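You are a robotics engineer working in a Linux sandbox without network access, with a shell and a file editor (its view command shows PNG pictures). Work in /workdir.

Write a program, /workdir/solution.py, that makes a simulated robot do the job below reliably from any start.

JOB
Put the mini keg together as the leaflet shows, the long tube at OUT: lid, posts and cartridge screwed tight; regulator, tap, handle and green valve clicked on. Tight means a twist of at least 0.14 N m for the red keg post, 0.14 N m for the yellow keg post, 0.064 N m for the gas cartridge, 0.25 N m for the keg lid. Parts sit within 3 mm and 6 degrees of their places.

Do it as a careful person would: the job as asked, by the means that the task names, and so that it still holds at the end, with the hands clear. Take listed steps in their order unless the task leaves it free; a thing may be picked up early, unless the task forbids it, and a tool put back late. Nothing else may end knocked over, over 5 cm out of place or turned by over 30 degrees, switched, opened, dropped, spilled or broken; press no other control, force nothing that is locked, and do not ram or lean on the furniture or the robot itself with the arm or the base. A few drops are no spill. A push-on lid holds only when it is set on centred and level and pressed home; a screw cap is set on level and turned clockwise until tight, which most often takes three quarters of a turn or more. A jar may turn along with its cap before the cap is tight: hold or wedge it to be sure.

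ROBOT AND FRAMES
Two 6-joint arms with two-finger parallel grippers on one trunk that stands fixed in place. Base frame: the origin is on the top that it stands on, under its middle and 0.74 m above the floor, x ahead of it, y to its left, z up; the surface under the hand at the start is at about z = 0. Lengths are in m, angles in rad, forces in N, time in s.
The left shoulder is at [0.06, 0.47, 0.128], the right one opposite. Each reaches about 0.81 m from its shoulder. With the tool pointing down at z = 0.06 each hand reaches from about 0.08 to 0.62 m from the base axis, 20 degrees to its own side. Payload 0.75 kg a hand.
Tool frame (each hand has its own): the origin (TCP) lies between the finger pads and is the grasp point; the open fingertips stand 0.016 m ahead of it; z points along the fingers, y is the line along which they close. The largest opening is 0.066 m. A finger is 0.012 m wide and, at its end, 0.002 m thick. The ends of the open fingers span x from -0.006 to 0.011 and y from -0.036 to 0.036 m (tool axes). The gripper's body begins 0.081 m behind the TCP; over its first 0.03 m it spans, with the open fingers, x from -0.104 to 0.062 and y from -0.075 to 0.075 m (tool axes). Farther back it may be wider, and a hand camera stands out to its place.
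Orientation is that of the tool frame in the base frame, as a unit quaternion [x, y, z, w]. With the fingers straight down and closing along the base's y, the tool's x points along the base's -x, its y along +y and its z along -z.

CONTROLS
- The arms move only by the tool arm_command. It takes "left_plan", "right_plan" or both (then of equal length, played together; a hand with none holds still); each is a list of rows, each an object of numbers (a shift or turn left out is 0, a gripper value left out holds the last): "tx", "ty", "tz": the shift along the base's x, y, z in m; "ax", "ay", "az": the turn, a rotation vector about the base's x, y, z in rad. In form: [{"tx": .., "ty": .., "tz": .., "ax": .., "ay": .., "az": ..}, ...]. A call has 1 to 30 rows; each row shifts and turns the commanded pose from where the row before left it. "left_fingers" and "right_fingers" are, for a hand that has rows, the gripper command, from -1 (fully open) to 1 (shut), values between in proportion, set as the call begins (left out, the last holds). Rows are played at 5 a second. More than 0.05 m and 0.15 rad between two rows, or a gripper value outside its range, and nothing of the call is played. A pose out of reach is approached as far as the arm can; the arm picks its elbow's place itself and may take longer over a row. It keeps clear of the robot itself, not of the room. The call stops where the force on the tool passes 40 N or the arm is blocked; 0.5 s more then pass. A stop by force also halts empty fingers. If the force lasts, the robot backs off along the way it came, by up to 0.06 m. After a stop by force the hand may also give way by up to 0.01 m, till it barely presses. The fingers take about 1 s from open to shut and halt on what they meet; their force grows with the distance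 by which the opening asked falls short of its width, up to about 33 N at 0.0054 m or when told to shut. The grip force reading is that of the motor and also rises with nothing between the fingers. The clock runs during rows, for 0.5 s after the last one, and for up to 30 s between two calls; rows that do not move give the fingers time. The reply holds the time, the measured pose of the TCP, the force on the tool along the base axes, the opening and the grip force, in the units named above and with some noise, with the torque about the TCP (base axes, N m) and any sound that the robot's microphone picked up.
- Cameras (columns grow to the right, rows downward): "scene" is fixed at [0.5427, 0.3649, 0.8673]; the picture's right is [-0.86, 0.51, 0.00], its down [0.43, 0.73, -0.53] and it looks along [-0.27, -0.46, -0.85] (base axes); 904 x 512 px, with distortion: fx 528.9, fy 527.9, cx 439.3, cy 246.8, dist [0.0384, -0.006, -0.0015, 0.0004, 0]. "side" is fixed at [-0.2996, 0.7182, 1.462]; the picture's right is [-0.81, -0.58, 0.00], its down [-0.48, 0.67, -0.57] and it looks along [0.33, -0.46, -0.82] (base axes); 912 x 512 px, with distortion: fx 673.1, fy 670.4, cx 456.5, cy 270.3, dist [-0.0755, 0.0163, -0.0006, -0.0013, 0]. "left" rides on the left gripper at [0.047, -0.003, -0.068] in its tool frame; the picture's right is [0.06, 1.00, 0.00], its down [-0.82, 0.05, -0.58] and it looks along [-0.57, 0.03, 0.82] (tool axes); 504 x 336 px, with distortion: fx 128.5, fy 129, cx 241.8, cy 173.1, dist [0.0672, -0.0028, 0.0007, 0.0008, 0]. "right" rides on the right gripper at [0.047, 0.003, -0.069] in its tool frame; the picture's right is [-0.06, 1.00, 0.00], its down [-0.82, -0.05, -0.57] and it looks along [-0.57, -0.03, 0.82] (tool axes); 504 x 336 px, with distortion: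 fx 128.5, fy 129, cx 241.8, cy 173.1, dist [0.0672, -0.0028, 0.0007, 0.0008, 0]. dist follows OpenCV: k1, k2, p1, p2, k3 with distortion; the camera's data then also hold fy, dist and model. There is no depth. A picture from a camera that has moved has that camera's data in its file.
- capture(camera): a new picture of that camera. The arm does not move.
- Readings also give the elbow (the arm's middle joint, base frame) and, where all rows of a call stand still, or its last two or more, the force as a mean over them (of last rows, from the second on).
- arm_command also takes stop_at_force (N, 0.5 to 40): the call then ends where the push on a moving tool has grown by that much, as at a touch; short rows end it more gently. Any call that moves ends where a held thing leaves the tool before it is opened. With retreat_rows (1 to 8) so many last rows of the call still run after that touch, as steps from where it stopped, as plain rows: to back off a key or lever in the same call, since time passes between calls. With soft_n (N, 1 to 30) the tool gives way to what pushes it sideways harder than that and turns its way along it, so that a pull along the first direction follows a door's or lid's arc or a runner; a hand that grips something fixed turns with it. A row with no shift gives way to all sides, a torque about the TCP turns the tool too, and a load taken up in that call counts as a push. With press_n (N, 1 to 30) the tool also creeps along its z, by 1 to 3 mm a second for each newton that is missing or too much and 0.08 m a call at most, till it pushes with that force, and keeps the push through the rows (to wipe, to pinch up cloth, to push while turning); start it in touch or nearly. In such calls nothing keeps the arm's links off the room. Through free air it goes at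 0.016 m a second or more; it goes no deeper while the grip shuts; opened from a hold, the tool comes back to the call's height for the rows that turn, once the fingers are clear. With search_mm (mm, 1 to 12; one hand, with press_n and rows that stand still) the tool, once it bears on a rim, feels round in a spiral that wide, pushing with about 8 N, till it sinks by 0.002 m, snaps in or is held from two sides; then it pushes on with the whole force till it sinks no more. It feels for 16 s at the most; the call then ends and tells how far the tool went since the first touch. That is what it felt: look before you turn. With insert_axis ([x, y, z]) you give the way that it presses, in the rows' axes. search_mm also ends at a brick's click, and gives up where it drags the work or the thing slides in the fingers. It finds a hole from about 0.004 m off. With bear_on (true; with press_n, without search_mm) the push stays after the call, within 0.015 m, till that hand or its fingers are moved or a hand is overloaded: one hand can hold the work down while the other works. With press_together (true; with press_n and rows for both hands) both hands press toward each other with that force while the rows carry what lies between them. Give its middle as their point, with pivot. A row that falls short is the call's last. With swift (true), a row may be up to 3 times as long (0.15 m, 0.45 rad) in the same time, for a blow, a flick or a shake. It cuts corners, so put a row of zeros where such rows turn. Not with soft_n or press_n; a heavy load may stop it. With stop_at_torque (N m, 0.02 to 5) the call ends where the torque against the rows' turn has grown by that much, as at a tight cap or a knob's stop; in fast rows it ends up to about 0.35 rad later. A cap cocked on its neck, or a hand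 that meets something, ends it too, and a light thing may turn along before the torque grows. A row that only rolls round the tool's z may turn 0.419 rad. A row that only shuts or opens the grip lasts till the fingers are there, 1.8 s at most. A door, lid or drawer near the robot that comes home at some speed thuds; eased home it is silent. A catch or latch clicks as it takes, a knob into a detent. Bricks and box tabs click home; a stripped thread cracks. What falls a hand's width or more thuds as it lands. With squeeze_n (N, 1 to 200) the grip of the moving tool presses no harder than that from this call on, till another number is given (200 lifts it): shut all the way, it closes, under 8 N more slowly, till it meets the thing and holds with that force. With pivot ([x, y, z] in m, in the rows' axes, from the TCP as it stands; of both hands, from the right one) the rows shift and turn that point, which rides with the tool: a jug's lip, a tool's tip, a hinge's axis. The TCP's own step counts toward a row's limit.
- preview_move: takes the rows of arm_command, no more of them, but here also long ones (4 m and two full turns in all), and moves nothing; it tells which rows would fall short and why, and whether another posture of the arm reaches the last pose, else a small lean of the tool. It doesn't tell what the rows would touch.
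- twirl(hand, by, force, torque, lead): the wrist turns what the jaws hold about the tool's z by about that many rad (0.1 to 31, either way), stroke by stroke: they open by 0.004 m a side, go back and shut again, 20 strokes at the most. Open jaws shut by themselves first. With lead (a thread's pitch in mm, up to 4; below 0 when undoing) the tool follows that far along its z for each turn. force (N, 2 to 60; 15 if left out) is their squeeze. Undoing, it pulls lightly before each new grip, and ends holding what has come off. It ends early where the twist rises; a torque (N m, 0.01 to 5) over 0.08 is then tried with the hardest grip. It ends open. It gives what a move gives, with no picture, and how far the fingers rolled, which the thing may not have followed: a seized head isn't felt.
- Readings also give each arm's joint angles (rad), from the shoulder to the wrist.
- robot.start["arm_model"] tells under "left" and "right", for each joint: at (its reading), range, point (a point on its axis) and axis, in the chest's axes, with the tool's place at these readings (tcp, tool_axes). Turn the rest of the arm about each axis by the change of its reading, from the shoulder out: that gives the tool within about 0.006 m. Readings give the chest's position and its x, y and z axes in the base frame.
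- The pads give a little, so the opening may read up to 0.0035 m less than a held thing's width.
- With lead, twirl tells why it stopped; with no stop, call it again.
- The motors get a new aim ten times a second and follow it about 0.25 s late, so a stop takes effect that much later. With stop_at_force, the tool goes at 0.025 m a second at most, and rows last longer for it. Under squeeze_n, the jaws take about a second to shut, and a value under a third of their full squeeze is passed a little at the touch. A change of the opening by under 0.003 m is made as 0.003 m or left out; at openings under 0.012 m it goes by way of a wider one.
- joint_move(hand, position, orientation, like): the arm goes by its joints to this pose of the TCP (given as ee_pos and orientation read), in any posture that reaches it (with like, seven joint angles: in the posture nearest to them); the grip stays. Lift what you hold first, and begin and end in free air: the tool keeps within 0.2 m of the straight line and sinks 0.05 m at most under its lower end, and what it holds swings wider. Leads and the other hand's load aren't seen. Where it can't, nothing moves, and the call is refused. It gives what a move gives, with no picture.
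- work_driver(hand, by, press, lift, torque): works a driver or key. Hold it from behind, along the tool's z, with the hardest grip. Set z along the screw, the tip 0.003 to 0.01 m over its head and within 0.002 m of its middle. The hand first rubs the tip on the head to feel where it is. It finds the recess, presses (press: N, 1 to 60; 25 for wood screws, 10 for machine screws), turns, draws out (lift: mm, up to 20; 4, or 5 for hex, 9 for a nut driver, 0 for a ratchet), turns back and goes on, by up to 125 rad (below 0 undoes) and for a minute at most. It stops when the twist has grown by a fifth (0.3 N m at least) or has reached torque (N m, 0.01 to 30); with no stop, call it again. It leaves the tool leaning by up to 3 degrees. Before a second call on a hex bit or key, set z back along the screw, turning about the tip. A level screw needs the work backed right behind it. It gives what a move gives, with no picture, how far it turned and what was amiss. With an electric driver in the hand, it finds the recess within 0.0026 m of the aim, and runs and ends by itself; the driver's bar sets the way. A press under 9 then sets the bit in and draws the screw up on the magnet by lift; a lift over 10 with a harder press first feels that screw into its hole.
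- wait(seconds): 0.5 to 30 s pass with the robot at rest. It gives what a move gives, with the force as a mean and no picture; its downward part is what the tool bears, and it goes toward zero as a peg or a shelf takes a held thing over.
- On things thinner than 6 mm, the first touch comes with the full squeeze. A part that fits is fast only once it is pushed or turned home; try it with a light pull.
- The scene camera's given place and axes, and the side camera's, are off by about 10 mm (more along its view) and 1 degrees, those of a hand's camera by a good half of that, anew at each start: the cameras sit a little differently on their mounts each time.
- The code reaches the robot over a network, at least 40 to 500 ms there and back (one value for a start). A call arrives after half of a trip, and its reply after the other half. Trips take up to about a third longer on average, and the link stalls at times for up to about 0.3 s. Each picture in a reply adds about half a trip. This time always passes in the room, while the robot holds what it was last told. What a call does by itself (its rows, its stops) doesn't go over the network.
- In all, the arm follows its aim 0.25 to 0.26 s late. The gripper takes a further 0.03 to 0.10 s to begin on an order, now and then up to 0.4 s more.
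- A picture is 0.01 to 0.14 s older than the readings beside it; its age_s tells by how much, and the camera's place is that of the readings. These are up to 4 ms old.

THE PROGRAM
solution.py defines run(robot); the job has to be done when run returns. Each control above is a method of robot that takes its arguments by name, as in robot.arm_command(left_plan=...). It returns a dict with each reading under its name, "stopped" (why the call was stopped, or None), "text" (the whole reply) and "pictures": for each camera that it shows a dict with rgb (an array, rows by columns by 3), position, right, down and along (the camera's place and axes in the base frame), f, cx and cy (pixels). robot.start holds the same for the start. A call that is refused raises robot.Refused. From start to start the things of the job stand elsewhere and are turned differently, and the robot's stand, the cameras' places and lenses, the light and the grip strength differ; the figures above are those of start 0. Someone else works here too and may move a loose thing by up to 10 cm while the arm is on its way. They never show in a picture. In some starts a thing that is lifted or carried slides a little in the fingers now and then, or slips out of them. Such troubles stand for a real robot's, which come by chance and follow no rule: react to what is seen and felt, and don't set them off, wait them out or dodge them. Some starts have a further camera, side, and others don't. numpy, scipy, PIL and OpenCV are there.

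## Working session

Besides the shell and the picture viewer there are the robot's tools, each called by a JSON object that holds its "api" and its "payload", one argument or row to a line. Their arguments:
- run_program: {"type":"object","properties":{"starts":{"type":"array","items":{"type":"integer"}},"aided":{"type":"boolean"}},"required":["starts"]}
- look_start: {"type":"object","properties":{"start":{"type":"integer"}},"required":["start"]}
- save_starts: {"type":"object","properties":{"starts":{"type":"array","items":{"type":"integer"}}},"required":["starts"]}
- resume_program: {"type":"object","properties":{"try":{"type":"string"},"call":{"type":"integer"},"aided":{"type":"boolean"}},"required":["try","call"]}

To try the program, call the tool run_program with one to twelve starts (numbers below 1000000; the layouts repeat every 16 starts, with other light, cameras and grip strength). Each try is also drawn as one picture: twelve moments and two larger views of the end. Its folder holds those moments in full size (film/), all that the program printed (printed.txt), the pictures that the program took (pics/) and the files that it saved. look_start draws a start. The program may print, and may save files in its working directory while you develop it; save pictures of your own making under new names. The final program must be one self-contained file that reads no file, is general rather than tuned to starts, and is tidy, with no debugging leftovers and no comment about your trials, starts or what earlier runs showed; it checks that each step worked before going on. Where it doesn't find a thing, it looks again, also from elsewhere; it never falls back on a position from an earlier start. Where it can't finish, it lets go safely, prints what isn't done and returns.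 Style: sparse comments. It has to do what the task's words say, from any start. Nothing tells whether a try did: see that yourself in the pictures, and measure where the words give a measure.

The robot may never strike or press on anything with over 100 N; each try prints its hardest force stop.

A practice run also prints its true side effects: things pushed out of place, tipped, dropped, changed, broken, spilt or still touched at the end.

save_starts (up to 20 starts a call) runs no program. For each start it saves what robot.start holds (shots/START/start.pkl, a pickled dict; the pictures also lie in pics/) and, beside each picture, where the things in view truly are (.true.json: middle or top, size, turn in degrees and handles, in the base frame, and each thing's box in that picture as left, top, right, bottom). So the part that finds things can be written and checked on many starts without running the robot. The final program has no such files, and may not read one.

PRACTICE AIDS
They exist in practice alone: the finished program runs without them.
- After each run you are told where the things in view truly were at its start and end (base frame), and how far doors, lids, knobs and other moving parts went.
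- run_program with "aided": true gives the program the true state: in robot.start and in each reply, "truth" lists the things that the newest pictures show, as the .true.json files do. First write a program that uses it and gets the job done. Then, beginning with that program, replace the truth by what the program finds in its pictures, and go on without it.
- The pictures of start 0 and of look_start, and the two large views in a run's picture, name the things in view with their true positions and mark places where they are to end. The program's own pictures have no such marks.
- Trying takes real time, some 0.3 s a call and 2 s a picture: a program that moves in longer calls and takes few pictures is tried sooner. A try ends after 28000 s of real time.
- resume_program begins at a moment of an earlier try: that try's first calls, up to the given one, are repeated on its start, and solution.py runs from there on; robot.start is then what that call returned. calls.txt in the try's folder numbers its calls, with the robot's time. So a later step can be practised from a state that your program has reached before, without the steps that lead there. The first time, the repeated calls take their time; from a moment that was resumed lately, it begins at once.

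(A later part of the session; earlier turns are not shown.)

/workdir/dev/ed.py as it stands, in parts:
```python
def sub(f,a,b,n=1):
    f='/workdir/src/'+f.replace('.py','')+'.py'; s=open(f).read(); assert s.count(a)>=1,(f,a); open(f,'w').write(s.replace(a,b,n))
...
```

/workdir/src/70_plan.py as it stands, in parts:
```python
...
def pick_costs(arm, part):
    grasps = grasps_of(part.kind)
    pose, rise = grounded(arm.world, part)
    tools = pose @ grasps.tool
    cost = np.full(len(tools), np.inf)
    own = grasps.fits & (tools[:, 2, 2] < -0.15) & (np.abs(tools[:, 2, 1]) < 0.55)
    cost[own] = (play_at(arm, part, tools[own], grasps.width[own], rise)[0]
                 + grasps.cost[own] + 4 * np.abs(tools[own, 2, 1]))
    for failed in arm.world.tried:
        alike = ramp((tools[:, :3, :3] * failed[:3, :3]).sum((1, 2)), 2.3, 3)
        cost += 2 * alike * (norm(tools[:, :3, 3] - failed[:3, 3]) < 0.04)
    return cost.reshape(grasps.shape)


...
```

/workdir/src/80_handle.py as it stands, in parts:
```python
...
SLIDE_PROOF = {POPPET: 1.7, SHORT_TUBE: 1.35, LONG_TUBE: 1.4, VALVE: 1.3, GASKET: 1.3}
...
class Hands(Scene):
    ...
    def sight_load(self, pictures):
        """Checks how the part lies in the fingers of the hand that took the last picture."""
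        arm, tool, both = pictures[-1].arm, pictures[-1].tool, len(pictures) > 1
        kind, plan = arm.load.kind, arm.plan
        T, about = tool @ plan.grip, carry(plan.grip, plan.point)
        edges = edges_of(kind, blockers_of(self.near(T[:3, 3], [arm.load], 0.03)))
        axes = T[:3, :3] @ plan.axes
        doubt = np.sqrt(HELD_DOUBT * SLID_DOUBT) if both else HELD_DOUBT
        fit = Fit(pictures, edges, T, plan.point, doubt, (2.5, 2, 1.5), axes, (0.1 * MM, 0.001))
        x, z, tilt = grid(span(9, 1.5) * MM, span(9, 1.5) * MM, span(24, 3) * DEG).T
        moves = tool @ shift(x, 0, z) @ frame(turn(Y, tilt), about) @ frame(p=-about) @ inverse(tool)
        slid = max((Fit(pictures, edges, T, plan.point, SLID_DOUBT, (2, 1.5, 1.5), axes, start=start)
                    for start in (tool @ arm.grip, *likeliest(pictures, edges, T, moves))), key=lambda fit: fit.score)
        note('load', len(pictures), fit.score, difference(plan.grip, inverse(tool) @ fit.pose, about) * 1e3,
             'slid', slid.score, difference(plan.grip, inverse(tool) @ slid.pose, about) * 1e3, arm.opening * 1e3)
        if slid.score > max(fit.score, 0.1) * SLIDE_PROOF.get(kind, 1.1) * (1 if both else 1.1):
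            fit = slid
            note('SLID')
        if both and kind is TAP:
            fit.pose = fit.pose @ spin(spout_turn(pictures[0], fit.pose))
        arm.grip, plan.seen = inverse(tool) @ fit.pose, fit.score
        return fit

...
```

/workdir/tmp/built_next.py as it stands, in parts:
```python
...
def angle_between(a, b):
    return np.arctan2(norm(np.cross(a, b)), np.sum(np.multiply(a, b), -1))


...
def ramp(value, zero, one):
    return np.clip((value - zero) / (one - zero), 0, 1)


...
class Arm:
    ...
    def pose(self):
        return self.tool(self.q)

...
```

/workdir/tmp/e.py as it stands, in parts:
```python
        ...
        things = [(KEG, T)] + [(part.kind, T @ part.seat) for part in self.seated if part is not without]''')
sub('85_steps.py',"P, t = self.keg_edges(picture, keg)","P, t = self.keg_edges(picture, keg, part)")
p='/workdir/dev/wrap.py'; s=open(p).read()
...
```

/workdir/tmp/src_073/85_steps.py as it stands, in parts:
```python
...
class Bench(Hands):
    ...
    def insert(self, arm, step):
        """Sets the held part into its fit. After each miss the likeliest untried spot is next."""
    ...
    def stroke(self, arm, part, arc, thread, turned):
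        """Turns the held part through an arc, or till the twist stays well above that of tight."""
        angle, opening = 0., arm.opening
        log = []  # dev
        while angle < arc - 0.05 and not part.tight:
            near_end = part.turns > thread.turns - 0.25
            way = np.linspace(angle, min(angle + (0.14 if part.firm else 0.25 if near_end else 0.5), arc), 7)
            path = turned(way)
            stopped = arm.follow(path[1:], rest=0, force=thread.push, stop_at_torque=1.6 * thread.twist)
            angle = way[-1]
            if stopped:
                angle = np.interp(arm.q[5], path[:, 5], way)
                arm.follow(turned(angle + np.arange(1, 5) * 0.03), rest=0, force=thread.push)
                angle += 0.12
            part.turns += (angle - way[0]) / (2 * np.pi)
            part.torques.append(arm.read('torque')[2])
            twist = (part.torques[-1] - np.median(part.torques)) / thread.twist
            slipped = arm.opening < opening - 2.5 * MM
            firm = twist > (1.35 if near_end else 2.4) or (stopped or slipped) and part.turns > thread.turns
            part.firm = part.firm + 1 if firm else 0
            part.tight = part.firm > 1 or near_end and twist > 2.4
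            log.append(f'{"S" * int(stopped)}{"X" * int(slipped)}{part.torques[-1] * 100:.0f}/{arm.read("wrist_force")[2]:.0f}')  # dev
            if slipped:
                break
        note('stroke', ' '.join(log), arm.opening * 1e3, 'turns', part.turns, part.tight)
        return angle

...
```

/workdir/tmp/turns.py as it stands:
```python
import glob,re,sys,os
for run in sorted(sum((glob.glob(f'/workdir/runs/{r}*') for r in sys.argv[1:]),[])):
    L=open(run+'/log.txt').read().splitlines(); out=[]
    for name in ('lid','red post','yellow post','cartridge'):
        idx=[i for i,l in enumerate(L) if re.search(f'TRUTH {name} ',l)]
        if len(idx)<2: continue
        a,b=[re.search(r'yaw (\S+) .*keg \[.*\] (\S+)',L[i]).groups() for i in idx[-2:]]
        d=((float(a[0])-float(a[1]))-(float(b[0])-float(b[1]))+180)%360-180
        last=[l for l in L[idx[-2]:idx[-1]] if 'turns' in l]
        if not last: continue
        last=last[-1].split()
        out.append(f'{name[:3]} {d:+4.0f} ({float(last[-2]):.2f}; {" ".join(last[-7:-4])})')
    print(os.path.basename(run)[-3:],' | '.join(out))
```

```bash
cd /workdir && python - <<'E'
import sys; sys.path.insert(0,'dev')
from ed import *
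sub('85_steps.py','part.tight = part.firm > 1 or','part.tight = part.firm > 2 or')
sub('70_plan.py','cost += 2 * alike','cost += 3.5 * alike')
sub('80_handle.py',"""        if slid.score > max(fit.score, 0.1) * SLIDE_PROOF.get(kind, 1.1) * (1 if both else 1.1):
""","""        proof = SLIDE_PROOF.get(kind, 1.1) * (1 if both else 1.1)
        if kind is SHORT_TUBE:
            proof += 0.45 * ramp(angle_between(slid.pose[:3, 2], T[:3, 2]), 0.12, 0.18)
        if slid.score > max(fit.score, 0.1) * proof:
""")
E
python dev/build.py && python dev/unused.py solution.py; python tmp/turns.py 075 | cut -c1-220 | tail -45
```

```text
2652 lines; over 120: []
global run
attrs set()
local outline {'eye'}
local hit {'eye'}
default never given learn_arm count
default never given survey enough
default never given survey distances
default never given survey room
default never given close_views count
default never given free_spots count
default never given Kind rests
default never given line step_turn
122 lid   +6 (2.09; 42/4 18/4 S80/4) | red   +2 (3.08; 6/11 26/10 47/10) | yel   -2 (3.08; 17/4 23/0 34/4) | car  +13 (3.20; 1/3 20/0 19/0)
123 lid  +19 (2.10; 2/9 23/10 66/6) | red  +14 (3.13; 16/9 15/6 46/4) | yel   +1 (3.04; 13/6 31/4 41/2) | car   -7 (2.99; 2/3 11/4 11/3)
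124 lid   -2 (2.06; 3/10 25/5 S74/1) | red   +0 (3.04; 16/0 25/3 45/7) | yel   -2 (3.04; 3/6 24/6 28/6) | car  +15 (3.10; 6/0 14/5 19/6)
125 lid  +20 (2.10; 4/1 23/5 S89/6) | red  +14 (3.08; 17/6 26/8 44/1) | yel   +0 (3.00; 10/7 27/8 26/6) | car   -4 (3.02; 1185 stroke 15/11)
126 lid  +19 (2.07; 6/2 6/9 S76/1) | red   +1 (3.05; 796 stroke S41/6) | yel   +2 (3.12; 20/10 2/3 S45/6) | car   +0 (3.16; 8/11 21/11 17/7)
127 lid   -2 (2.03; 4/2 5/10 S74/5) | red   -4 (3.00; 8/4 25/4 27/10) | yel   +2 (3.04; 15/-1 28/0 26/-3) | car   -3 (3.05; 5/2 8/0 20/5)
129 lid  +14 (2.11; S40/2 28/-1 S92/2) | red  +15 (3.08; 14/5 29/0 39/-0) | yel   +1 (3.03; 21/-0 28/1 36/-3) | car   +8 (3.07; 2/-11 12/-9 14/-12)
130 lid   -1 (2.02; 5/6 4/10 S79/7) | red  +16 (3.08; 19/1 27/1 35/7) | yel   +1 (3.13; 20/5 8/9 S40/0) | car   +0 (3.00; 10/1 18/1 19/0)
131 lid  +19 (2.15; 33/7 64/3 63/8) | red   -1 (3.04; 9/10 27/4 28/10) | yel   +0 (3.08; 20/6 31/5 31/7) | car  +15 (3.06; 5/5 10/6 20/4)
132 lid   +5 (2.06; 9/1 22/1 S78/4) | red  +15 (3.12; 19/5 23/8 40/4) | yel   +0 (3.07; 16/0 25/-0 34/-0) | car   +0 (3.08; 10/2 17/2 11/4)
```

```bash
cd /workdir && cat src/40_arm.py | cut -c1-220
```

```text
# ---------------------------------------------------------------- moving

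SAG = np.array([0., -2.2, -2., 0., 0., 0.]) * 1e-3
FRICTION = np.array([2., 1.3, 1.4, 2., 2., 2.]) * 1e-3
STIFFNESS = np.array([100., 250., 240., 75., 130., 40.])
FINE_SHARE = np.array([2., 1.5, 2.5, 12., 12., 12.]) * 1e-3
STEERING = np.array([1., 0.01, 0.5, 1., 1., 1.])
FINE_GAIN = np.array([1., 2., 1.2, 0.9, 0.9, 0.9])
ROW_SHIFT, ROW_TURN = 0.048, 0.145
JOINT_COST = np.array([2.5, 2.5, 2., 1., 1.2, 0.8])


def usable(q, spare=0.):
    with np.errstate(invalid='ignore'):
        inside = ((q > JOINT_LOW + spare) & (q < JOINT_HIGH - spare)).all(-1)
        return inside & (q[..., 4] < 1.94 + 0.11 * np.cos(q[..., 5]) - spare)


def effort(a, b):
    return norm((a - b) * JOINT_COST)


class Arm:
    def __init__(self, world, side):
        self.world, self.side = world, side
        start = world.reading
        model = start['arm_model'][side]
        axes = np.array(model['axis'])
        self.signs = np.array([1, 1, 1, -1, 1, -1]) if axes[0, 2] < 0 else np.ones(6)
        self.signs[0] = np.sign(axes[0, 2])
        self.shoulder = np.round(np.add(model['point'][1], start['chest position']), 3)
        self.facing = -np.sign(self.shoulder[1]) * 0.7
        self.aim = self.nominal(self.angles(model['at']))
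        self.told_mount = inverse(self.aim) @ Picture(start['pictures'][side]).pose
        self.seen_mount = self.told_mount
        self.errors = np.zeros(17)
        self.trim = np.zeros((2, 6))
        self.aim_known = False
        self.load = self.grip = self.plan = None

    def read(self, name):
        return np.array(self.world.reading[f'{self.side}_{name}'])

    def angles(self, reading):
        return np.delete(reading, 2) * self.signs

    @property
    def q(self):
        """The joint angles, sharpened by the finer reading of the tool's position."""
        q = self.angles(self.read('joint angles'))
        J = jacobian(q)[:3]
        miss = self.read('ee_pos') - self.nominal(q)[:3, 3]
        return q + J.T @ np.linalg.solve(J @ J.T + 0.02 * np.eye(3), miss)

    @property
    def aim_angles(self):
        return unchain(frame(p=-self.shoulder) @ self.aim)

    @property
    def opening(self):
        return float(self.read('opening'))

    @property
    def pose(self):
        return self.tool(self.q)

    def nominal(self, q):
        return frame(p=self.shoulder) @ chain(q)[0]

    # errors: joint offsets (6), give under the arm's weight (2), base shift (3), camera mount (6)

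    def bent(self, q, errors):
        give = np.zeros(np.shape(q))
        give[..., 1:3] = weight_moments(q) * errors[6:8]
        return errors[:6] + give

    def tool(self, q, errors=None):
        errors = self.errors if errors is None else errors
        return frame(p=self.shoulder + errors[8:11]) @ chain(q + self.bent(q, errors))[0]

    def mount(self, errors=None):
        return nudged(self.seen_mount, (self.errors if errors is None else errors)[11:], TIP)

    def solve(self, T):
        true = unchain(frame(p=-self.shoulder - self.errors[8:11]) @ T)
        return true - self.bent(true - self.errors[:6], self.errors)

    def reaches(self, q, spare=0.):
        return usable(q - self.facing * np.eye(6)[0], spare)

    def look(self):
        data = self.world.call('capture', camera=self.side)['pictures'][self.side]
        picture = Picture(data)
        picture.arm, picture.q, picture.opening = self, self.q, self.opening
        self.place_camera(picture)
        mask_fingers(picture, picture.tool, picture.opening)
        other = self.world.other(self)
        picture.hands = [(hand_hulls(other.opening), other.pose)]
        picture.loads = [(arm.load.kind.bodies, arm.pose @ arm.grip) for arm in self.world.arms if arm.load]
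        return picture

    def look_from(self, q, opening=None):
        """A picture from joint angles, or from as far as the arm gets toward them."""
        try:
            self.travel(q, 2, opening)
        except Trouble as trouble:  # dev: except Trouble:
            note('LOOK_FROM', trouble)
            self.relax()
        return self.look()

    def place_camera(self, picture):
        picture.tool = self.tool(picture.q)
        picture.pose = picture.tool @ self.mount()

    def lead(self, q, sense):
        """How far the motors' aim has to run ahead of joints that move this way."""
        loads = np.r_[1, weight_moments(q), 1, 1, 1]
        trim = (self.trim[0] * (1 - sense) + self.trim[1] * (1 + sense)) / 2
        return (SAG + FRICTION * sense) * loads + np.eye(6)[1] * 2e-3 * sense + trim

    def send(self, aims, opening=None, **options):
        """Plays tool frames as rows. Returns whether they ended at a stop that was asked for."""
        rows = []
        for T in aims:
            step = difference(self.aim, T, self.aim[:3, 3])
            count = int(max(norm(step[:3]) / ROW_SHIFT, norm(step[3:]) / ROW_TURN)) + 1
            rows += [dict(zip(('tx', 'ty', 'tz', 'ax', 'ay', 'az'), (step / count).tolist()))] * count
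            self.aim = T
        if opening is not None:
            options[f'{self.side}_fingers'] = float(np.clip(1 - 2 * opening / WIDE, -1, 1))
        for first in range(0, len(rows), 30):
            reply = self.world.call('arm_command', **{f'{self.side}_plan': rows[first:first + 30]}, **options)
            if reply['stopped']:
                for arm in self.world.arms:
                    arm.guess_aim()
                if 'torque grew' in reply['stopped']:
                    self.aim = self.nominal(self.q)
                elif not any(words in reply['stopped'] for words in ('it sank', 'as was asked')):
                    raise Trouble(reply['stopped'])
                return True
            if 'out of reach' in reply['text']:
                self.guess_aim()
                if first + 30 < len(rows):
                    raise Trouble('out of reach')
        return False

    def guess_aim(self):
        """Takes it that the robot holds the pose at which the hand hangs freely."""
        self.aim, self.aim_known = self.nominal(self.q + self.lead(self.q, 0)), False

    def follow(self, path, rest=1, learn=0., force=0., play=2e-3, **options):
        """Goes through joint angles, a row each, bearing down with a force.

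        learn is the share of the final miss that later moves allow for."""
        behind, aims = self.q, []
        for q in path:
            behind = np.clip(behind, q - play, q + play)
            give = -force * jacobian(q, TIP)[2] / STIFFNESS if force else 0
            sense = np.clip((q - behind + give) / play, -1, 1)
            aims.append(q + give + self.lead(q, sense))
        stopped = self.send(self.nominal(np.array(aims + aims[-1:] * rest)), **options)
        short = np.clip(path[-1] - self.q, -0.012, 0.012)
        self.trim += learn * short * np.array([(sense < -0.9) + 0.5 * (sense > 0.9),
                                               (sense > 0.9) + 0.5 * (sense < -0.9)])
        return stopped

    def line(self, start, goal, step=0.01, step_turn=0.08):
        """Tool frames along the straight way, without its start."""
        way = difference(start, goal, start[:3, 3])
        count = int(max(norm(way[:3]) / step, norm(way[3:]) / step_turn)) + 1
        return np.array([nudged(start, way * (k + 1) / count, start[:3, 3]) for k in range(count)])

    def slide(self, goal, step=0.008, within=0.013, **options):
        path = self.solve(self.line(self.pose, goal, step))
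        if not self.reaches(path, -0.1).all():
            raise Trouble('out of reach')
        self.follow(np.vstack([path[:-1], (path[-2:].mean(0) + path[-1]) / 2, path[-1]]), 2, **options)
        if norm((self.pose - goal)[:3, 3]) > 0.004: note('SHORT', (self.pose - goal)[:3, 3] * 1e3, within * 1e3)
        if norm((self.pose - goal)[:3, 3]) > within:
            self.aim_known = False
            raise BadGrip('something holds the hand up')

    def within_reach(self, T):
        """The frame T, if need be with the hand tipped toward the shoulder about the fingertips."""
        tip = carry(T, TIP)
        axis = unit(np.cross(tip - self.shoulder, UP))
        tipped = [nudged(T, np.r_[0, 0, 0, axis * angle * DEG], tip) for angle in (0, 2, -2, 5, -5, 10, -10, 20)]
        return next((T for T in tipped if self.reaches(self.solve(T), -0.05)), T)

    def withdraw(self, distance):
        """Backs the hand away along its fingers, or upward where it can't go back."""
        try:
            self.slide(self.within_reach(self.pose @ shift(z=-distance)))
        except Trouble:
            note('UPWARD')
            self.relax()
            self.slide(self.within_reach(shift(z=distance) @ self.pose))

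    def fix_aim(self):
        """Makes the pose that the robot holds known again. The hand has to be in free air."""
        q = self.q
        T = self.nominal(q + self.lead(q, 0))
        v = rotvec(T[:3, :3])
        quaternion = np.r_[unit(v) * np.sin(norm(v) / 2), np.cos(norm(v) / 2)]
        try:
            self.world.call('joint_move', hand=self.side, position=T[:3, 3].tolist(),
                            orientation=quaternion.tolist(), like=self.read('joint angles').tolist())
        except Trouble:
            return
        self.aim, self.aim_known = T, True

    def travel(self, goal, rest=1, opening=None):
        """Goes to joint angles on a way that clears everything known, slowly where it is close."""
        if not self.aim_known and self.room(self.q) > 0.025:
            self.fix_aim()
        stops, path = self.route(self.q, goal, max(opening or 0, self.opening)), []
        for a, b in zip(stops, stops[1:]):
            q = np.linspace(a, b, int(effort(a, b) / 0.1) + 3)
            T = self.tool(q)
            steps = np.array([difference(A, B, A[:3, 3]) for A, B in zip(T, T[1:])])
            pace = np.clip(self.room(q[1:]) + 0.002, 0.01, 0.03 if self.load else 0.044)
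            rows = np.r_[0, np.cumsum(np.maximum((norm(steps[:, :3]) + 0.06 * norm(steps[:, 3:])) / pace,
                                                 norm(steps[:, 3:]) / 0.135))]
            times = np.r_[np.linspace(0, rows[-1], int(rows[-1]) + 2)[1:-1], max(rows[-1] - 0.2, 0), rows[-1]]
            path += list(a + (b - a) * np.interp(times, rows, np.linspace(0, 1, len(q)))[:, None])
        self.trim *= 0.5
        self.follow(path, rest, opening=opening)
        if rest and np.abs(self.q - goal).max() > 0.018:
            self.aim_known = False

    def route(self, start, goal, opening):
        """The shortest clear way over raised and random stops, checked lazily."""
        ends, dice = np.array([start, goal]), self.world.dice
        at_ends = self.room(ends, opening) - 2.5 * MM
        T = self.tool(ends)
        backed = [shift(z=up) @ T @ shift(z=-back) for up in (0, 0.03, 0.08, 0.15) for back in (0, 0.05)]
        nodes = self.solve(np.vstack(backed[1:]))
        for margin, count in ((0.025, 0), (0.025, 40), (0.02, 150), (0.012, 150), (0.005, 300)):

            def spare(q):
                need = np.minimum((at_ends + 1.6 * margin * effort(q[:, None], ends)).min(1), margin)
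                return self.room(q, opening) - need

            def clear(a, b):
                return spare(np.linspace(a, b, int(effort(a, b) / 0.05) + 3)).min() >= 0

            if not count and clear(start, goal):
                return ends
            mixed = start + (goal - start) * np.clip(dice.uniform(-0.5, 1.5, (count, 1)), 0, 1)
            noise = (dice.normal(size=(count, 6)) - np.eye(6)[1]) * dice.uniform(0.03, 0.45, (count, 1))
            tried = np.vstack([nodes, mixed + noise])
            tried = tried[self.reaches(tried)]
            stops = shortest_way(np.vstack([ends, tried[spare(tried) > 0]]), clear) if len(tried) else None
            if stops is not None:
                return stops
        raise Trouble('no clear way')

    def balls(self, q, opening=None):
        """Centres and radii of balls that cover the hand, the load and the links."""
        hand = hand_balls(self.opening if opening is None else opening)
        _, elbow, wrist = chain(q + self.bent(q, self.errors))
        corner = (turn(Z, q[..., 0]) @ turn(Y, q[..., 1]))[..., 2] * UPPER_ARM[2]
        links = [wrist + (elbow - wrist) * k / 6 for k in range(1, 7)] + [corner * k for k in (0.6, 0.8, 1)]
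        centres = [carry(self.tool(q), hand[:, :3]), np.stack(links, -2) + self.shoulder]
        return np.concatenate(centres, -2), np.r_[hand[:, 3], np.full(len(links), 0.04)]

    def room(self, q, opening=None, ignore=()):
        """The least distance from the arm, and from what it holds, to anything else."""
        centres, radii = self.balls(q, opening)
        if self.load:
            skin = carry(self.tool(q) @ self.grip, self.load.kind.skin)
            centres, radii = np.concatenate([centres, skin], -2), np.r_[radii, np.zeros(skin.shape[-2])]
        return self.world.room(centres, radii, self, (self.load, *ignore))

    def correction(self, miss, point, weight, share=FINE_SHARE):
        """The change of the motors' aim that makes up for a small miss, mostly with the light wrist joints."""
        J = jacobian(self.q, point) * weight[:, None]
        return FINE_GAIN * np.linalg.solve(J.T @ J + np.diag(1 / share ** 2), J.T @ (weight * miss))

    def settle(self, goal, point, within=0.5 * MM, height=1 * MM, tries=5):
        """Brings a point of the tool to where goal puts it."""
        weight = 2.5 / np.array([within, within, height, 0.02, 0.02, 0.04])
        for _ in range(tries):
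            miss = difference(self.pose, goal, carry(self.pose, point))
            if norm(miss[:2]) < within and (np.abs(miss * weight) < 2.5).all():
                break
            self.send([self.nominal(self.aim_angles + self.correction(miss, point, weight))] * 2)

    def dip(self, point, height, force=None):
        """Takes a point of the tool to a height by the shoulder alone, which keeps it over its spot.

        With a force it pushes down no harder than that; else it gives up at a light load."""
        for _ in range(8):
            q, aim = self.q, self.aim_angles
            lever = -jacobian(q, point)[2, 1]
            way = (carry(self.pose, point)[2] - height) / lever
            sense = np.sign(way)
            edge = q[1] + self.lead(q, sense)[1]
            most = max(force * lever / STIFFNESS[1], 0.01) if force else np.inf
            ahead = sense * (aim[1] - edge)
            if abs(way) * lever < 0.8 * MM or force and way < 0 or ahead > (0.85 * most if force else 0.02):
                break
            share = min(way + sense * max(ahead, 0), most)
            self.send(self.nominal(aim + np.eye(6)[1] * (edge + share * np.c_[[0.5, 1, 1]] - aim[1])))
            if not force and sense * (self.q[1] - q[1]) > 0.002:
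                self.trim[int(sense > 0), 1] += 0.8 * (self.aim_angles - self.q - self.lead(q, sense))[1]
        return carry(self.pose, point)[2]

    def held_down(self, point, rise):
        """Lifts a point of the tool a little; whether something keeps it from following."""
        low = carry(self.pose, point)[2]
        held = self.dip(point, low + rise) < low + 0.45 * rise
        if held:
            note('HELD DOWN', (carry(self.pose, point)[2] - low) * 1e3, rise * 1e3, self.read('wrist_force'))
            self.relax()
        return held

    def touch(self, point, spot):
        """Lets a point of the tool down through a spot in small steps; whether it met something there.

        A touch shows in how far the shoulder lags behind its aim, taken as a force at the point."""
        q, aim = self.q, self.aim_angles
        lever, edge = -jacobian(q, point)[2, 1], self.lead(q, 1)[1]
        aim[1], lags = q[1] + edge + MM / lever, [0.8]
        weight, share = 2.5 / np.array([0.4 * MM, 0.4 * MM, 1.5 * MM, 0.02, 0.02, 0.04]), FINE_SHARE * STEERING
        log = []  # dev
        for count in itertools.count():
            miss = (spot - carry(self.pose, point)) * [1, 1, 0]
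            steer = count < 24 and count % 3 < 2 and norm(miss) > 0.6 * MM and carry(self.pose, point)[2] > spot[2] - MM
            if steer:
                aim += 0.7 * self.correction(np.r_[miss, 0, 0, 0], point, weight, share)
            else:
                aim[1] += 1.1 * MM / lever
            self.send([self.nominal(aim)])
            lag, above = (aim[1] - self.q[1] - edge) * STIFFNESS[1] / lever, carry(self.pose, point)[2] - spot[2]
            log.append(f'{"s" * int(steer)}{above * 1e3:.1f}/{lag:.1f}/{norm((spot - carry(self.pose, point))[:2]) * 1e3:.1f}')  # dev
            if above > 2 * MM:
                lags.append(lag)
            if above < -3 * MM or lag > (9 if above > 2 * MM else np.mean(lags) + 3):
                note('touch', ' '.join(log), above >= -3 * MM)
                return above >= -3 * MM

    def set_fingers(self, opening, squeeze=200.):
        self.send([self.aim], opening, squeeze_n=squeeze)

    def press(self, q, point, force):
        """Has a point of the tool, which is held up at q, press down with a force."""
        give = -force * jacobian(q, point)[2] / STIFFNESS
        self.send([self.nominal(q + give + self.lead(q, np.clip(give / 0.002, -1, 1)))] * 3)

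    def feel_in(self, force):
        """Feels round for a hole and presses into it. Where none is found, a stop ends the push."""
        if not self.send([self.aim] * 3, press_n=force, search_mm=3, insert_axis=[0, 0, -1]):
            self.send([shift(z=-0.01) @ self.aim], stop_at_force=2)

    def relax(self):
        before = self.read('ee_pos')
        self.follow([self.q])
        if norm(self.read('ee_pos') - before) > 0.007:
            self.guess_aim()


def shortest_way(nodes, clear):
    """From nodes[0] to nodes[1] over links that pass clear()."""
    cost = effort(nodes[:, None], nodes) + 0.5
    checked = set()
    for _ in range(150):
        total, came = cost[0].copy(), np.zeros(len(nodes), int)
        for _ in range(4):
            via = total[:, None] + cost
            better = via.min(0) < total
            came, total = np.where(better, via.argmin(0), came), np.minimum(total, via.min(0))
        if not np.isfinite(total[1]):
            return None
        way = [1]
        while way[0]:
            way.insert(0, came[way[0]])
        for a, b in zip(way, way[1:]):
            if (a, b) not in checked and not clear(nodes[a], nodes[b]):
                cost[a, b] = cost[b, a] = np.inf
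                break
            checked.add((a, b))
        else:
            return nodes[way]
    return None


class World:
    """The robot and everything that it knows of."""

    def __init__(self, robot):
        self.robot, self.reading = robot, robot.start
        self.dice, self.snaps, self.tried = np.random.default_rng(0), 0, []
        self.arms = [Arm(self, side) for side in ('right', 'left')]
        fixtures = [drum(70, 0, 80), drum(32, 0, 1000), box((690, -900, 0), (900, 900, 900)),
                    box((-300, -900, 0), (900, -640, 900))]
        for arm in self.arms:
            foot = frame(p=arm.shoulder * [1, 1, 0])
            fixtures += [drum(112, 0, 22, foot), drum(65, 0, 150, foot)]
        self.things = [obstacle('stand and walls', *fixtures)]

    def call(self, control, **arguments):
        try:
            reply = getattr(self.robot, control)(**arguments)
        except self.robot.Refused as refusal:
            raise Trouble(f'{control} was refused: {refusal}') from None
        if 'clock' in reply:
            self.reading = reply
        self.snaps += 'snap' in str(reply.get('heard'))
        if reply.get('heard'): note('HEARD', reply['heard'])
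        return reply

    def other(self, arm):
        return self.arms[arm is self.arms[0]]

    def room(self, centres, radii, arm, ignore=()):
        least = np.minimum(centres[..., 2] - radii, 0.1)
        flat = centres.reshape(-1, 3)
        low, high = flat.min(0), flat.max(0)
        for thing in self.things:
            for solid in thing.kind.solids if thing not in ignore else ():
                middle = carry(thing.pose, solid.place[:3, 3])
                if norm(middle - np.clip(middle, low, high)) < norm(solid.half) + 0.08:
                    least = np.minimum(least, solid.distance(centres, thing.pose) - radii)
        others, sizes = self.other(arm).balls(self.other(arm).q)
        for centre, size in zip(others[::4], sizes[::4]):
            if self.other(arm) not in ignore and norm(centre - np.clip(centre, low, high)) < 0.2:
                least = np.minimum(least, norm(centres - centre) - radii - size - 0.04)
        return least.min(-1)
```

{"api": "run_program", "payload": {
  "starts": [135,136,137,138,139,140,141,142,143,144],
  "aided": false
}}

```text
start 135: the program ran to its end; ended at 2060 s after 1219 calls; force stops 0; side effects: none; picture: runs/076_start135/film.png
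truly, at the start (base frame, m): mini keg middle [0.274, -0.083, 0.063], turned -166.0 degrees; short dip tube middle [0.278, 0.226, 0.018], turned -1.0 degrees; long dip tube middle [0.408, 0.211, 0.057], turned -87.0 degrees; poppet valve middle [0.43, 0.239, 0.013], turned -162.0 degrees; poppet valve middle [0.428, -0.24, 0.013], turned 77.0 degrees; lid gasket middle [0.109, -0.243, 0.003], turned 162.0 degrees; keg lid middle [0.228, -0.303, 0.007], turned -94.0 degrees; relief valve middle [0.457, -0.106, 0.009], turned -90.0 degrees; red keg post middle [0.298, 0.09, 0.013], turned 16.0 degrees; yellow keg post middle [0.129, -0.066, 0.013], turned -179.0 degrees; gas regulator middle [0.143, 0.264, 0.014], turned -63.0 degrees; tap coupler middle [0.301, -0.416, 0.01], turned -17.0 degrees; tap handle middle [0.342, -0.304, 0.011], turned 130.0 degrees; gas cartridge middle [0.163, 0.066, 0.009], turned 168.0 degrees; cartridge block middle [0.218, 0.15, 0.015], turned -90.0 degrees; tube block middle [0.412, 0.157, 0.011], turned -87.0 degrees
truly, at the end (base frame, m): mini keg middle [0.275, -0.087, 0.063], turned -168.0 degrees; short dip tube middle [0.331, -0.075, 0.108], turned 67.0 degrees; long dip tube middle [0.218, -0.099, 0.073], turned -11.0 degrees; poppet valve middle [0.331, -0.075, 0.132], turned -179.0 degrees; lid gasket middle [0.275, -0.087, 0.115], turned 112.0 degrees; keg lid middle [0.275, -0.087, 0.125], turned 159.0 degrees; relief valve middle [0.275, -0.087, 0.136], turned -17.0 degrees; red keg post middle [0.331, -0.075, 0.129], turned 42.0 degrees; yellow keg post middle [0.218, -0.099, 0.129], turned -52.0 degrees; gas regulator middle [0.331, -0.072, 0.152], turned -168.0 degrees; tap coupler middle [0.214, -0.082,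 0.149], turned -167.0 degrees; tap handle middle [0.218, -0.099, 0.183], turned -108.0 degrees; gas cartridge middle [0.331, -0.075, 0.191], turned 86.0 degrees; white lead middle [0.329, 0.384, 0.003]; white plug middle [0.309, 0.481, 0.006], turned 180.0 degrees; white plug middle [0.349, 0.481, 0.006], turned -180.0 degrees

start 136: the program ran to its end; ended at 2149 s after 1219 calls; force stops 0; side effects: none; picture: runs/076_start136/film.png
truly, at the start (base frame, m): mini keg middle [0.298, -0.06, 0.063], turned -90.0 degrees; short dip tube middle [0.382, 0.251, 0.018], turned 178.0 degrees; long dip tube middle [0.398, 0.204, 0.057], turned -90.0 degrees; poppet valve middle [0.455, 0.159, 0.013], turned -173.0 degrees; poppet valve middle [0.22, 0.249, 0.013], turned -154.0 degrees; lid gasket middle [0.111, -0.182, 0.003], turned 105.0 degrees; keg lid middle [0.402, -0.304, 0.007], turned -91.0 degrees; relief valve middle [0.42, -0.031, 0.009], turned 125.0 degrees; red keg post middle [0.33, 0.116, 0.013], turned -22.0 degrees; yellow keg post middle [0.175, -0.091, 0.013], turned 109.0 degrees; gas regulator middle [0.279, 0.265, 0.014], turned 32.0 degrees; tap coupler middle [0.401, -0.401, 0.01], turned -153.0 degrees; tap handle middle [0.234, -0.264, 0.011], turned -38.0 degrees; gas cartridge middle [0.132, 0.214, 0.009], turned 161.0 degrees; cartridge block middle [0.218, 0.15, 0.015], turned -90.0 degrees; tube block middle [0.398, 0.15, 0.011], turned -90.0 degrees
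truly, at the end (base frame, m): mini keg middle [0.297, -0.066, 0.063], turned -93.0 degrees; short dip tube middle [0.3, -0.008, 0.108], turned -116.0 degrees; long dip tube middle [0.294, -0.123, 0.073], turned -48.0 degrees; poppet valve middle [0.294, -0.123, 0.132], turned -135.0 degrees; lid gasket middle [0.297, -0.067, 0.115], turned 87.0 degrees; keg lid middle [0.297, -0.066, 0.125], turned -77.0 degrees; relief valve middle [0.297, -0.066, 0.136], turned 168.0 degrees; red keg post middle [0.3, -0.008, 0.129], turned 56.0 degrees; yellow keg post middle [0.295, -0.124, 0.129], turned -33.0 degrees; gas regulator middle [0.297, -0.007, 0.152], turned -94.0 degrees; tap coupler middle [0.277, -0.123, 0.149], turned -93.0 degrees; tap handle middle [0.295, -0.124, 0.183], turned -125.0 degrees; gas cartridge middle [0.3, -0.008, 0.191], turned 46.0 degrees; white lead middle [0.329, 0.384, 0.003]; white plug middle [0.309, 0.481, 0.006], turned 180.0 degrees; white plug middle [0.349, 0.481, 0.006], turned -180.0 degrees

start 137: the program ran to its end; ended at 2521 s after 1440 calls; force stops 0; side effects: none; picture: runs/076_start137/film.png
truly, at the start (base frame, m): mini keg middle [0.346, -0.119, 0.063], turned -94.0 degrees; short dip tube middle [0.581, 0.184, 0.018], turned -46.0 degrees; long dip tube middle [0.407, 0.16, 0.057], turned -83.0 degrees; poppet valve middle [0.465, 0.015, 0.013], turned 80.0 degrees; poppet valve middle [0.489, 0.092, 0.013], turned 123.0 degrees; lid gasket middle [0.187, -0.392, 0.003], turned -43.0 degrees; keg lid middle [0.357, -0.401, 0.007], turned 29.0 degrees; relief valve middle [0.172, -0.233, 0.009], turned 41.0 degrees; red keg post middle [0.333, 0.022, 0.013], turned -84.0 degrees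; yellow keg post middle [0.128, -0.176, 0.013], turned -39.0 degrees; gas regulator middle [0.186, -0.081, 0.014], turned -7.0 degrees; tap coupler middle [0.455, -0.466, 0.01], turned -3.0 degrees; tap handle middle [0.496, -0.144, 0.011], turned -32.0 degrees; gas cartridge middle [0.115, 0.087, 0.009], turned -164.0 degrees; cartridge block middle [0.268, 0.1, 0.015], turned -90.0 degrees; tube block middle [0.413, 0.107, 0.011], turned -83.0 degrees
truly, at the end (base frame, m): mini keg middle [0.344, -0.118, 0.063], turned -93.0 degrees; short dip tube middle [0.348, -0.061, 0.108], turned -94.0 degrees; long dip tube middle [0.341, -0.176, 0.073], turned -9.0 degrees; poppet valve middle [0.341, -0.177, 0.132], turned -109.0 degrees; poppet valve middle [0.348, -0.061, 0.132], turned 29.0 degrees; lid gasket middle [0.344, -0.119, 0.115], turned -138.0 degrees; keg lid middle [0.344, -0.118, 0.125], turned 68.0 degrees; relief valve middle [0.344, -0.118, 0.137], turned -50.0 degrees; red keg post middle [0.348, -0.06, 0.129], turned 154.0 degrees; yellow keg post middle [0.341, -0.176, 0.129], turned -47.0 degrees; gas regulator middle [0.344, -0.06, 0.152], turned -93.0 degrees; tap coupler middle [0.323, -0.174, 0.149], turned -96.0 degrees; tap handle middle [0.341, -0.176, 0.183], turned -116.0 degrees; gas cartridge middle [0.348, -0.06, 0.191], turned 143.0 degrees; white plug middle [0.359, 0.431, 0.006], turned -180.0 degrees; pear brew jar middle [0.482, 0.532, 0.061], turned -90.0 degrees

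start 138: the program ran to its end; ended at 2098 s after 1281 calls; force stops 0; side effects: none; picture: runs/076_start138/film.png
truly, at the start (base frame, m): mini keg middle [0.414, -0.109, 0.063], turned -166.0 degrees; short dip tube middle [0.461, 0.139, 0.018], turned 143.0 degrees; long dip tube middle [0.422, 0.167, 0.057], turned -84.0 degrees; poppet valve middle [0.212, 0.024, 0.013], turned -109.0 degrees; poppet valve middle [0.521, 0.205, 0.013], turned 97.0 degrees; lid gasket middle [0.136, -0.211, 0.003], turned -19.0 degrees; keg lid middle [0.387, -0.28, 0.007], turned -95.0 degrees; relief valve middle [0.518, 0.054, 0.009], turned 97.0 degrees; red keg post middle [0.234, -0.023, 0.013], turned -170.0 degrees; yellow keg post middle [0.243, -0.176, 0.013], turned -149.0 degrees; gas regulator middle [0.15, -0.11, 0.014], turned -83.0 degrees; tap coupler middle [0.382, -0.42, 0.01], turned -51.0 degrees; tap handle middle [0.243, -0.362, 0.011], turned -40.0 degrees; gas cartridge middle [0.175, 0.091, 0.009], turned -77.0 degrees; pear brew jar middle [0.482, 0.532, 0.061], turned -90.0 degrees; white plug middle [0.399, 0.431, 0.006], turned -180.0 degrees
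truly, at the end (base frame, m): mini keg middle [0.414, -0.11, 0.063], turned -168.0 degrees; short dip tube middle [0.47, -0.098, 0.108], turned -168.0 degrees; long dip tube middle [0.357, -0.122, 0.073], turned 29.0 degrees; poppet valve middle [0.357, -0.122, 0.132], turned -144.0 degrees; poppet valve middle [0.47, -0.098, 0.132], turned 132.0 degrees; lid gasket middle [0.413, -0.111, 0.115], turned -96.0 degrees; keg lid middle [0.414, -0.11, 0.125], turned -88.0 degrees; relief valve middle [0.413, -0.11, 0.137], turned 133.0 degrees; red keg post middle [0.47, -0.098, 0.129], turned -77.0 degrees; yellow keg post middle [0.357, -0.122, 0.129], turned 149.0 degrees; gas regulator middle [0.469, -0.095, 0.152], turned -168.0 degrees; tap coupler middle [0.353, -0.106, 0.149], turned -167.0 degrees; tap handle middle [0.357, -0.122, 0.183], turned -129.0 degrees; gas cartridge middle [0.47, -0.098, 0.191], turned 132.0 degrees; white plug middle [0.359, 0.431, 0.006], turned -180.0 degrees; white plug middle [0.399, 0.431, 0.006], turned -180.0 degrees

start 139: the program ran to its end; ended at 2100 s after 1263 calls; force stops 0; side effects: none; picture: runs/076_start139/film.png
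truly, at the start (base frame, m): mini keg middle [0.241, -0.024, 0.063], turned -88.0 degrees; short dip tube middle [0.437, 0.281, 0.018], turned -116.0 degrees; long dip tube middle [0.424, 0.148, 0.057], turned -82.0 degrees; poppet valve middle [0.221, 0.209, 0.013], turned -86.0 degrees; poppet valve middle [0.205, -0.158, 0.013], turned -30.0 degrees; lid gasket middle [0.473, -0.394, 0.003], turned 156.0 degrees; keg lid middle [0.317, -0.223, 0.007], turned 72.0 degrees; relief valve middle [0.46, -0.277, 0.009], turned 141.0 degrees; red keg post middle [0.281, 0.166, 0.013], turned 104.0 degrees; yellow keg post middle [0.338, -0.153, 0.017], turned -104.0 degrees; gas regulator middle [0.406, 0.22, 0.014], turned 36.0 degrees; tap coupler middle [0.108, -0.259, 0.01], turned 141.0 degrees; tap handle middle [0.444, -0.135, 0.011], turned 176.0 degrees; gas cartridge middle [0.179, 0.153, 0.036], turned -101.0 degrees; tube block middle [0.432, 0.094, 0.011], turned -82.0 degrees; valve block middle [0.428, -0.2, 0.008], turned -90.0 degrees
truly, at the end (base frame, m): mini keg middle [0.24, -0.026, 0.063], turned -91.0 degrees; short dip tube middle [0.241, 0.032, 0.108], turned -153.0 degrees; long dip tube middle [0.24, -0.083, 0.073], turned -3.0 degrees; poppet valve middle [0.241, 0.032, 0.132], turned -99.0 degrees; lid gasket middle [0.24, -0.026, 0.115], turned 96.0 degrees; keg lid middle [0.24, -0.026, 0.125], turned 83.0 degrees; relief valve middle [0.24, -0.026, 0.136], turned -28.0 degrees; red keg post middle [0.241, 0.032, 0.129], turned 28.0 degrees; yellow keg post middle [0.24, -0.084, 0.129], turned 173.0 degrees; gas regulator middle [0.237, 0.032, 0.152], turned -90.0 degrees; tap coupler middle [0.222, -0.084, 0.149], turned -89.0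 degrees; tap handle middle [0.24, -0.084, 0.183], turned -97.0 degrees; gas cartridge middle [0.241, 0.032, 0.191], turned -106.0 degrees; white lead middle [0.329, 0.384, 0.003]; red lead middle [0.4, 0.384, 0.003]; blue plug middle [0.453, 0.484, 0.007], turned -180.0 degrees

start 140: the program ran to its end; ended at 2315 s after 1249 calls; force stops 0; side effects: none; picture: runs/076_start140/film.png
truly, at the start (base frame, m): mini keg middle [0.298, -0.081, 0.063], turned -86.0 degrees; short dip tube middle [0.458, 0.22, 0.018], turned 59.0 degrees; long dip tube middle [0.398, 0.204, 0.057], turned -90.0 degrees; poppet valve middle [0.218, 0.08, 0.013], turned -25.0 degrees; poppet valve middle [0.451, -0.035, 0.013], turned 174.0 degrees; lid gasket middle [0.096, -0.011, 0.003], turned -47.0 degrees; keg lid middle [0.258, -0.364, 0.007], turned 163.0 degrees; relief valve middle [0.439, -0.096, 0.009], turned -148.0 degrees; red keg post middle [0.334, 0.071, 0.013], turned 52.0 degrees; yellow keg post middle [0.302, -0.293, 0.013], turned -144.0 degrees; gas regulator middle [0.295, 0.208, 0.014], turned 91.0 degrees; tap coupler middle [0.363, -0.314, 0.01], turned -120.0 degrees; tap handle middle [0.116, -0.318, 0.011], turned -93.0 degrees; gas cartridge middle [0.288, 0.132, 0.009], turned 22.0 degrees; pear brew jar middle [0.432, 0.582, 0.061], turned -90.0 degrees; red plug middle [0.381, 0.481, 0.007], turned -180.0 degrees
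truly, at the end (base frame, m): mini keg middle [0.298, -0.081, 0.063], turned -86.0 degrees; short dip tube middle [0.294, -0.023, 0.108], turned 137.0 degrees; long dip tube middle [0.301, -0.139, 0.073], turned 3.0 degrees; poppet valve middle [0.294, -0.023, 0.132], turned -36.0 degrees; poppet valve middle [0.301, -0.139, 0.132], turned 178.0 degrees; lid gasket middle [0.297, -0.082, 0.115], turned -94.0 degrees; keg lid middle [0.298, -0.081, 0.125], turned -9.0 degrees; relief valve middle [0.298, -0.081, 0.136], turned -23.0 degrees; red keg post middle [0.294, -0.023, 0.129], turned 48.0 degrees; yellow keg post middle [0.302, -0.139, 0.129], turned -19.0 degrees; gas regulator middle [0.291, -0.024, 0.152], turned -86.0 degrees; tap coupler middle [0.284, -0.14, 0.149], turned -86.0 degrees; tap handle middle [0.302, -0.139, 0.183], turned 160.0 degrees; gas cartridge middle [0.294, -0.023, 0.191], turned 50.0 degrees; white lead middle [0.329, 0.384, 0.003]; white plug middle [0.309, 0.481, 0.006], turned -180.0 degrees

start 141: the program ran to its end; ended at 2100 s after 1214 calls; force stops 0; side effects: none; picture: runs/076_start141/film.png
truly, at the start (base frame, m): mini keg middle [0.318, -0.063, 0.063], turned -95.0 degrees; short dip tube middle [0.283, 0.162, 0.018], turned 46.0 degrees; long dip tube middle [0.401, 0.218, 0.057], turned -76.0 degrees; poppet valve middle [0.233, 0.094, 0.013], turned -20.0 degrees; poppet valve middle [0.446, -0.078, 0.013], turned -179.0 degrees; lid gasket middle [0.248, -0.366, 0.003], turned 140.0 degrees; keg lid middle [0.249, -0.274, 0.007], turned -65.0 degrees; relief valve middle [0.242, -0.377, 0.01], turned 9.0 degrees; red keg post middle [0.303, 0.072, 0.013], turned 150.0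 degrees; yellow keg post middle [0.115, -0.102, 0.013], turned 20.0 degrees; gas regulator middle [0.161, 0.046, 0.014], turned 111.0 degrees; tap coupler middle [0.527, -0.349, 0.01], turned -15.0 degrees; tap handle middle [0.131, -0.243, 0.011], turned 114.0 degrees; gas cartridge middle [0.212, 0.235, 0.009], turned -64.0 degrees; pear brew jar middle [0.432, 0.582, 0.061], turned -90.0 degrees; white plug middle [0.309, 0.481, 0.006], turned -180.0 degrees
truly, at the end (base frame, m): mini keg middle [0.318, -0.063, 0.063], turned -95.0 degrees; short dip tube middle [0.323, -0.005, 0.108], turned 177.0 degrees; long dip tube middle [0.314, -0.12, 0.073], turned 130.0 degrees; poppet valve middle [0.323, -0.005, 0.132], turned 5.0 degrees; lid gasket middle [0.318, -0.064, 0.115], turned -3.0 degrees; keg lid middle [0.318, -0.063, 0.125], turned -52.0 degrees; relief valve middle [0.318, -0.063, 0.137], turned -150.0 degrees; red keg post middle [0.323, -0.005, 0.129], turned -180.0 degrees; yellow keg post middle [0.314, -0.121, 0.129], turned -36.0 degrees; gas regulator middle [0.319, -0.005, 0.152], turned -94.0 degrees; tap coupler middle [0.296, -0.119, 0.149], turned -95.0 degrees; tap handle middle [0.314, -0.121, 0.183], turned 158.0 degrees; gas cartridge middle [0.323, -0.005, 0.191], turned 161.0 degrees; white lead middle [0.329, 0.384, 0.003]; white plug middle [0.309, 0.481, 0.006], turned -180.0 degrees; white plug middle [0.349, 0.481, 0.006], turned -180.0 degrees

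start 142: the program ran to its end; ended at 2465 s after 1389 calls; force stops 0; side effects: none; picture: runs/076_start142/film.png
truly, at the start (base frame, m): mini keg middle [0.359, -0.065, 0.063], turned -94.0 degrees; short dip tube middle [0.385, 0.188, 0.018], turned 47.0 degrees; long dip tube middle [0.418, 0.199, 0.057], turned -82.0 degrees; poppet valve middle [0.301, 0.254, 0.013], turned -11.0 degrees; poppet valve middle [0.482, -0.076, 0.013], turned -92.0 degrees; lid gasket middle [0.387, -0.244, 0.003], turned 150.0 degrees; keg lid middle [0.417, -0.41, 0.007], turned -178.0 degrees; relief valve middle [0.221, -0.036, 0.009], turned 94.0 degrees; red keg post middle [0.297, 0.07, 0.013], turned 15.0 degrees; yellow keg post middle [0.197, -0.254, 0.013], turned -89.0 degrees; gas regulator middle [0.166, -0.016, 0.014], turned -99.0 degrees; tap coupler middle [0.227, -0.395, 0.01], turned 11.0 degrees; tap handle middle [0.225, -0.163, 0.011], turned 84.0 degrees; gas cartridge middle [0.308, 0.135, 0.009], turned -114.0 degrees; cartridge block middle [0.268, 0.15, 0.015], turned -90.0 degrees; tube block middle [0.425, 0.146, 0.011], turned -82.0 degrees
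truly, at the end (base frame, m): mini keg middle [0.361, -0.065, 0.063], turned -96.0 degrees; poppet valve middle [0.367, -0.007, 0.132], turned 100.0 degrees; lid gasket middle [0.36, -0.065, 0.115], turned 77.0 degrees; keg lid middle [0.361, -0.065, 0.125], turned -145.0 degrees; relief valve middle [0.361, -0.065, 0.136], turned 146.0 degrees; red keg post middle [0.367, -0.007, 0.129], turned 79.0 degrees; yellow keg post middle [0.355, -0.122, 0.129], turned -32.0 degrees; gas regulator middle [0.363, -0.007, 0.152], turned -94.0 degrees; tap coupler middle [0.338, -0.121, 0.149], turned -94.0 degrees; tap handle middle [0.355, -0.122, 0.183], turned -49.0 degrees; gas cartridge middle [0.367, -0.007, 0.191], turned 118.0 degrees; white plug middle [0.359, 0.481, 0.006], turned 180.0 degrees; white lead middle [0.379, 0.384, 0.003]; white plug middle [0.399, 0.481, 0.006], turned -180.0 degrees; red plug middle [0.431, 0.481, 0.007], turned -180.0 degrees; red lead middle [0.45, 0.384, 0.003]

start 143: the program ran to its end; ended at 2065 s after 1167 calls; force stops 0; side effects: none; picture: runs/076_start143/film.png
truly, at the start (base frame, m): mini keg middle [0.248, -0.072, 0.063], turned -92.0 degrees; short dip tube middle [0.46, 0.155, 0.018], turned -142.0 degrees; long dip tube middle [0.398, 0.204, 0.057], turned -90.0 degrees; poppet valve middle [0.18, 0.23, 0.013], turned -83.0 degrees; poppet valve middle [0.308, 0.172, 0.013], turned 102.0 degrees; lid gasket middle [0.353, -0.227, 0.003], turned 103.0 degrees; keg lid middle [0.164, -0.278, 0.007], turned -158.0 degrees; relief valve middle [0.455, -0.123, 0.009], turned 18.0 degrees; red keg post middle [0.183, 0.049, 0.013], turned 3.0 degrees; yellow keg post middle [0.27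, -0.271, 0.013], turned 22.0 degrees; gas regulator middle [0.304, 0.117, 0.014], turned 133.0 degrees; tap coupler middle [0.387, -0.316, 0.01], turned -138.0 degrees; tap handle middle [0.393, -0.037, 0.011], turned -9.0 degrees; gas cartridge middle [0.141, 0.105, 0.009], turned -169.0 degrees; cartridge block middle [0.218, 0.15, 0.015], turned -90.0 degrees; tube block middle [0.398, 0.15, 0.011], turned -90.0 degrees
truly, at the end (base frame, m): mini keg middle [0.249, -0.072, 0.063], turned -92.0 degrees; short dip tube middle [0.25, -0.015, 0.108], turned 117.0 degrees; long dip tube middle [0.247, -0.13, 0.073], turned 141.0 degrees; poppet valve middle [0.25, -0.015, 0.132], turned 51.0 degrees; lid gasket middle [0.249, -0.072, 0.115], turned 151.0 degrees; keg lid middle [0.249, -0.072, 0.125], turned 67.0 degrees; relief valve middle [0.249, -0.072, 0.136], turned -32.0 degrees; red keg post middle [0.25, -0.014, 0.129], turned -159.0 degrees; yellow keg post middle [0.247, -0.13, 0.129], turned -30.0 degrees; gas regulator middle [0.247, -0.014, 0.152], turned -89.0 degrees; tap coupler middle [0.23, -0.13, 0.149], turned -90.0 degrees; tap handle middle [0.247, -0.13, 0.183], turned -145.0 degrees; gas cartridge middle [0.25, -0.014, 0.191], turned 43.0 degrees; white lead middle [0.329, 0.384, 0.003]; white plug middle [0.309, 0.481, 0.006], turned -180.0 degrees; white plug middle [0.349, 0.481, 0.006], turned -180.0 degrees

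start 144: the program ran to its end; ended at 2674 s after 1339 calls; force stops 0; side effects: none; picture: runs/076_start144/film.png
truly, at the start (base frame, m): mini keg middle [0.326, -0.062, 0.063], turned -90.0 degrees; short dip tube middle [0.519, 0.19, 0.018], turned -118.0 degrees; long dip tube middle [0.419, 0.212, 0.057], turned -100.0 degrees; poppet valve middle [0.361, 0.274, 0.013], turned -21.0 degrees; poppet valve middle [0.138, 0.19, 0.013], turned 131.0 degrees; lid gasket middle [0.328, -0.399, 0.003], turned 13.0 degrees; keg lid middle [0.258, -0.274, 0.007], turned 99.0 degrees; relief valve middle [0.459, -0.069, 0.009], turned 28.0 degrees; red keg post middle [0.312, 0.104, 0.013], turned -96.0 degrees; yellow keg post middle [0.283, -0.195, 0.013], turned 162.0 degrees; gas regulator middle [0.173, 0.004, 0.014], turned 138.0 degrees; tap coupler middle [0.175, -0.092, 0.01], turned -13.0 degrees; tap handle middle [0.356, -0.291, 0.011], turned -148.0 degrees; gas cartridge middle [0.253, 0.101, 0.036], turned -80.0 degrees; cartridge block middle [0.253, 0.101, 0.015], turned -80.0 degrees; tube block middle [0.41, 0.159, 0.011], turned -100.0 degrees
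truly, at the end (base frame, m): mini keg middle [0.323, -0.063, 0.063], turned -92.0 degrees; short dip tube middle [0.324, -0.005, 0.108], turned -87.0 degrees; long dip tube middle [0.321, -0.121, 0.073], turned -33.0 degrees; poppet valve middle [0.324, -0.005, 0.132], turned 81.0 degrees; poppet valve middle [0.321, -0.121, 0.132], turned 114.0 degrees; lid gasket middle [0.322, -0.062, 0.115], turned -142.0 degrees; keg lid middle [0.323, -0.063, 0.125], turned 100.0 degrees; relief valve middle [0.323, -0.063, 0.137], turned -38.0 degrees; red keg post middle [0.324, -0.005, 0.129], turned -161.0 degrees; yellow keg post middle [0.321, -0.121, 0.129], turned -107.0 degrees; gas regulator middle [0.321, -0.005, 0.152], turned -92.0 degrees; tap coupler middle [0.304, -0.121, 0.149], turned -89.0 degrees; tap handle middle [0.321, -0.121, 0.183], turned 145.0 degrees; gas cartridge middle [0.324, -0.005, 0.191], turned -86.0 degrees; white lead middle [0.329, 0.384, 0.003]; white plug middle [0.309, 0.481, 0.006], turned -180.0 degrees
```

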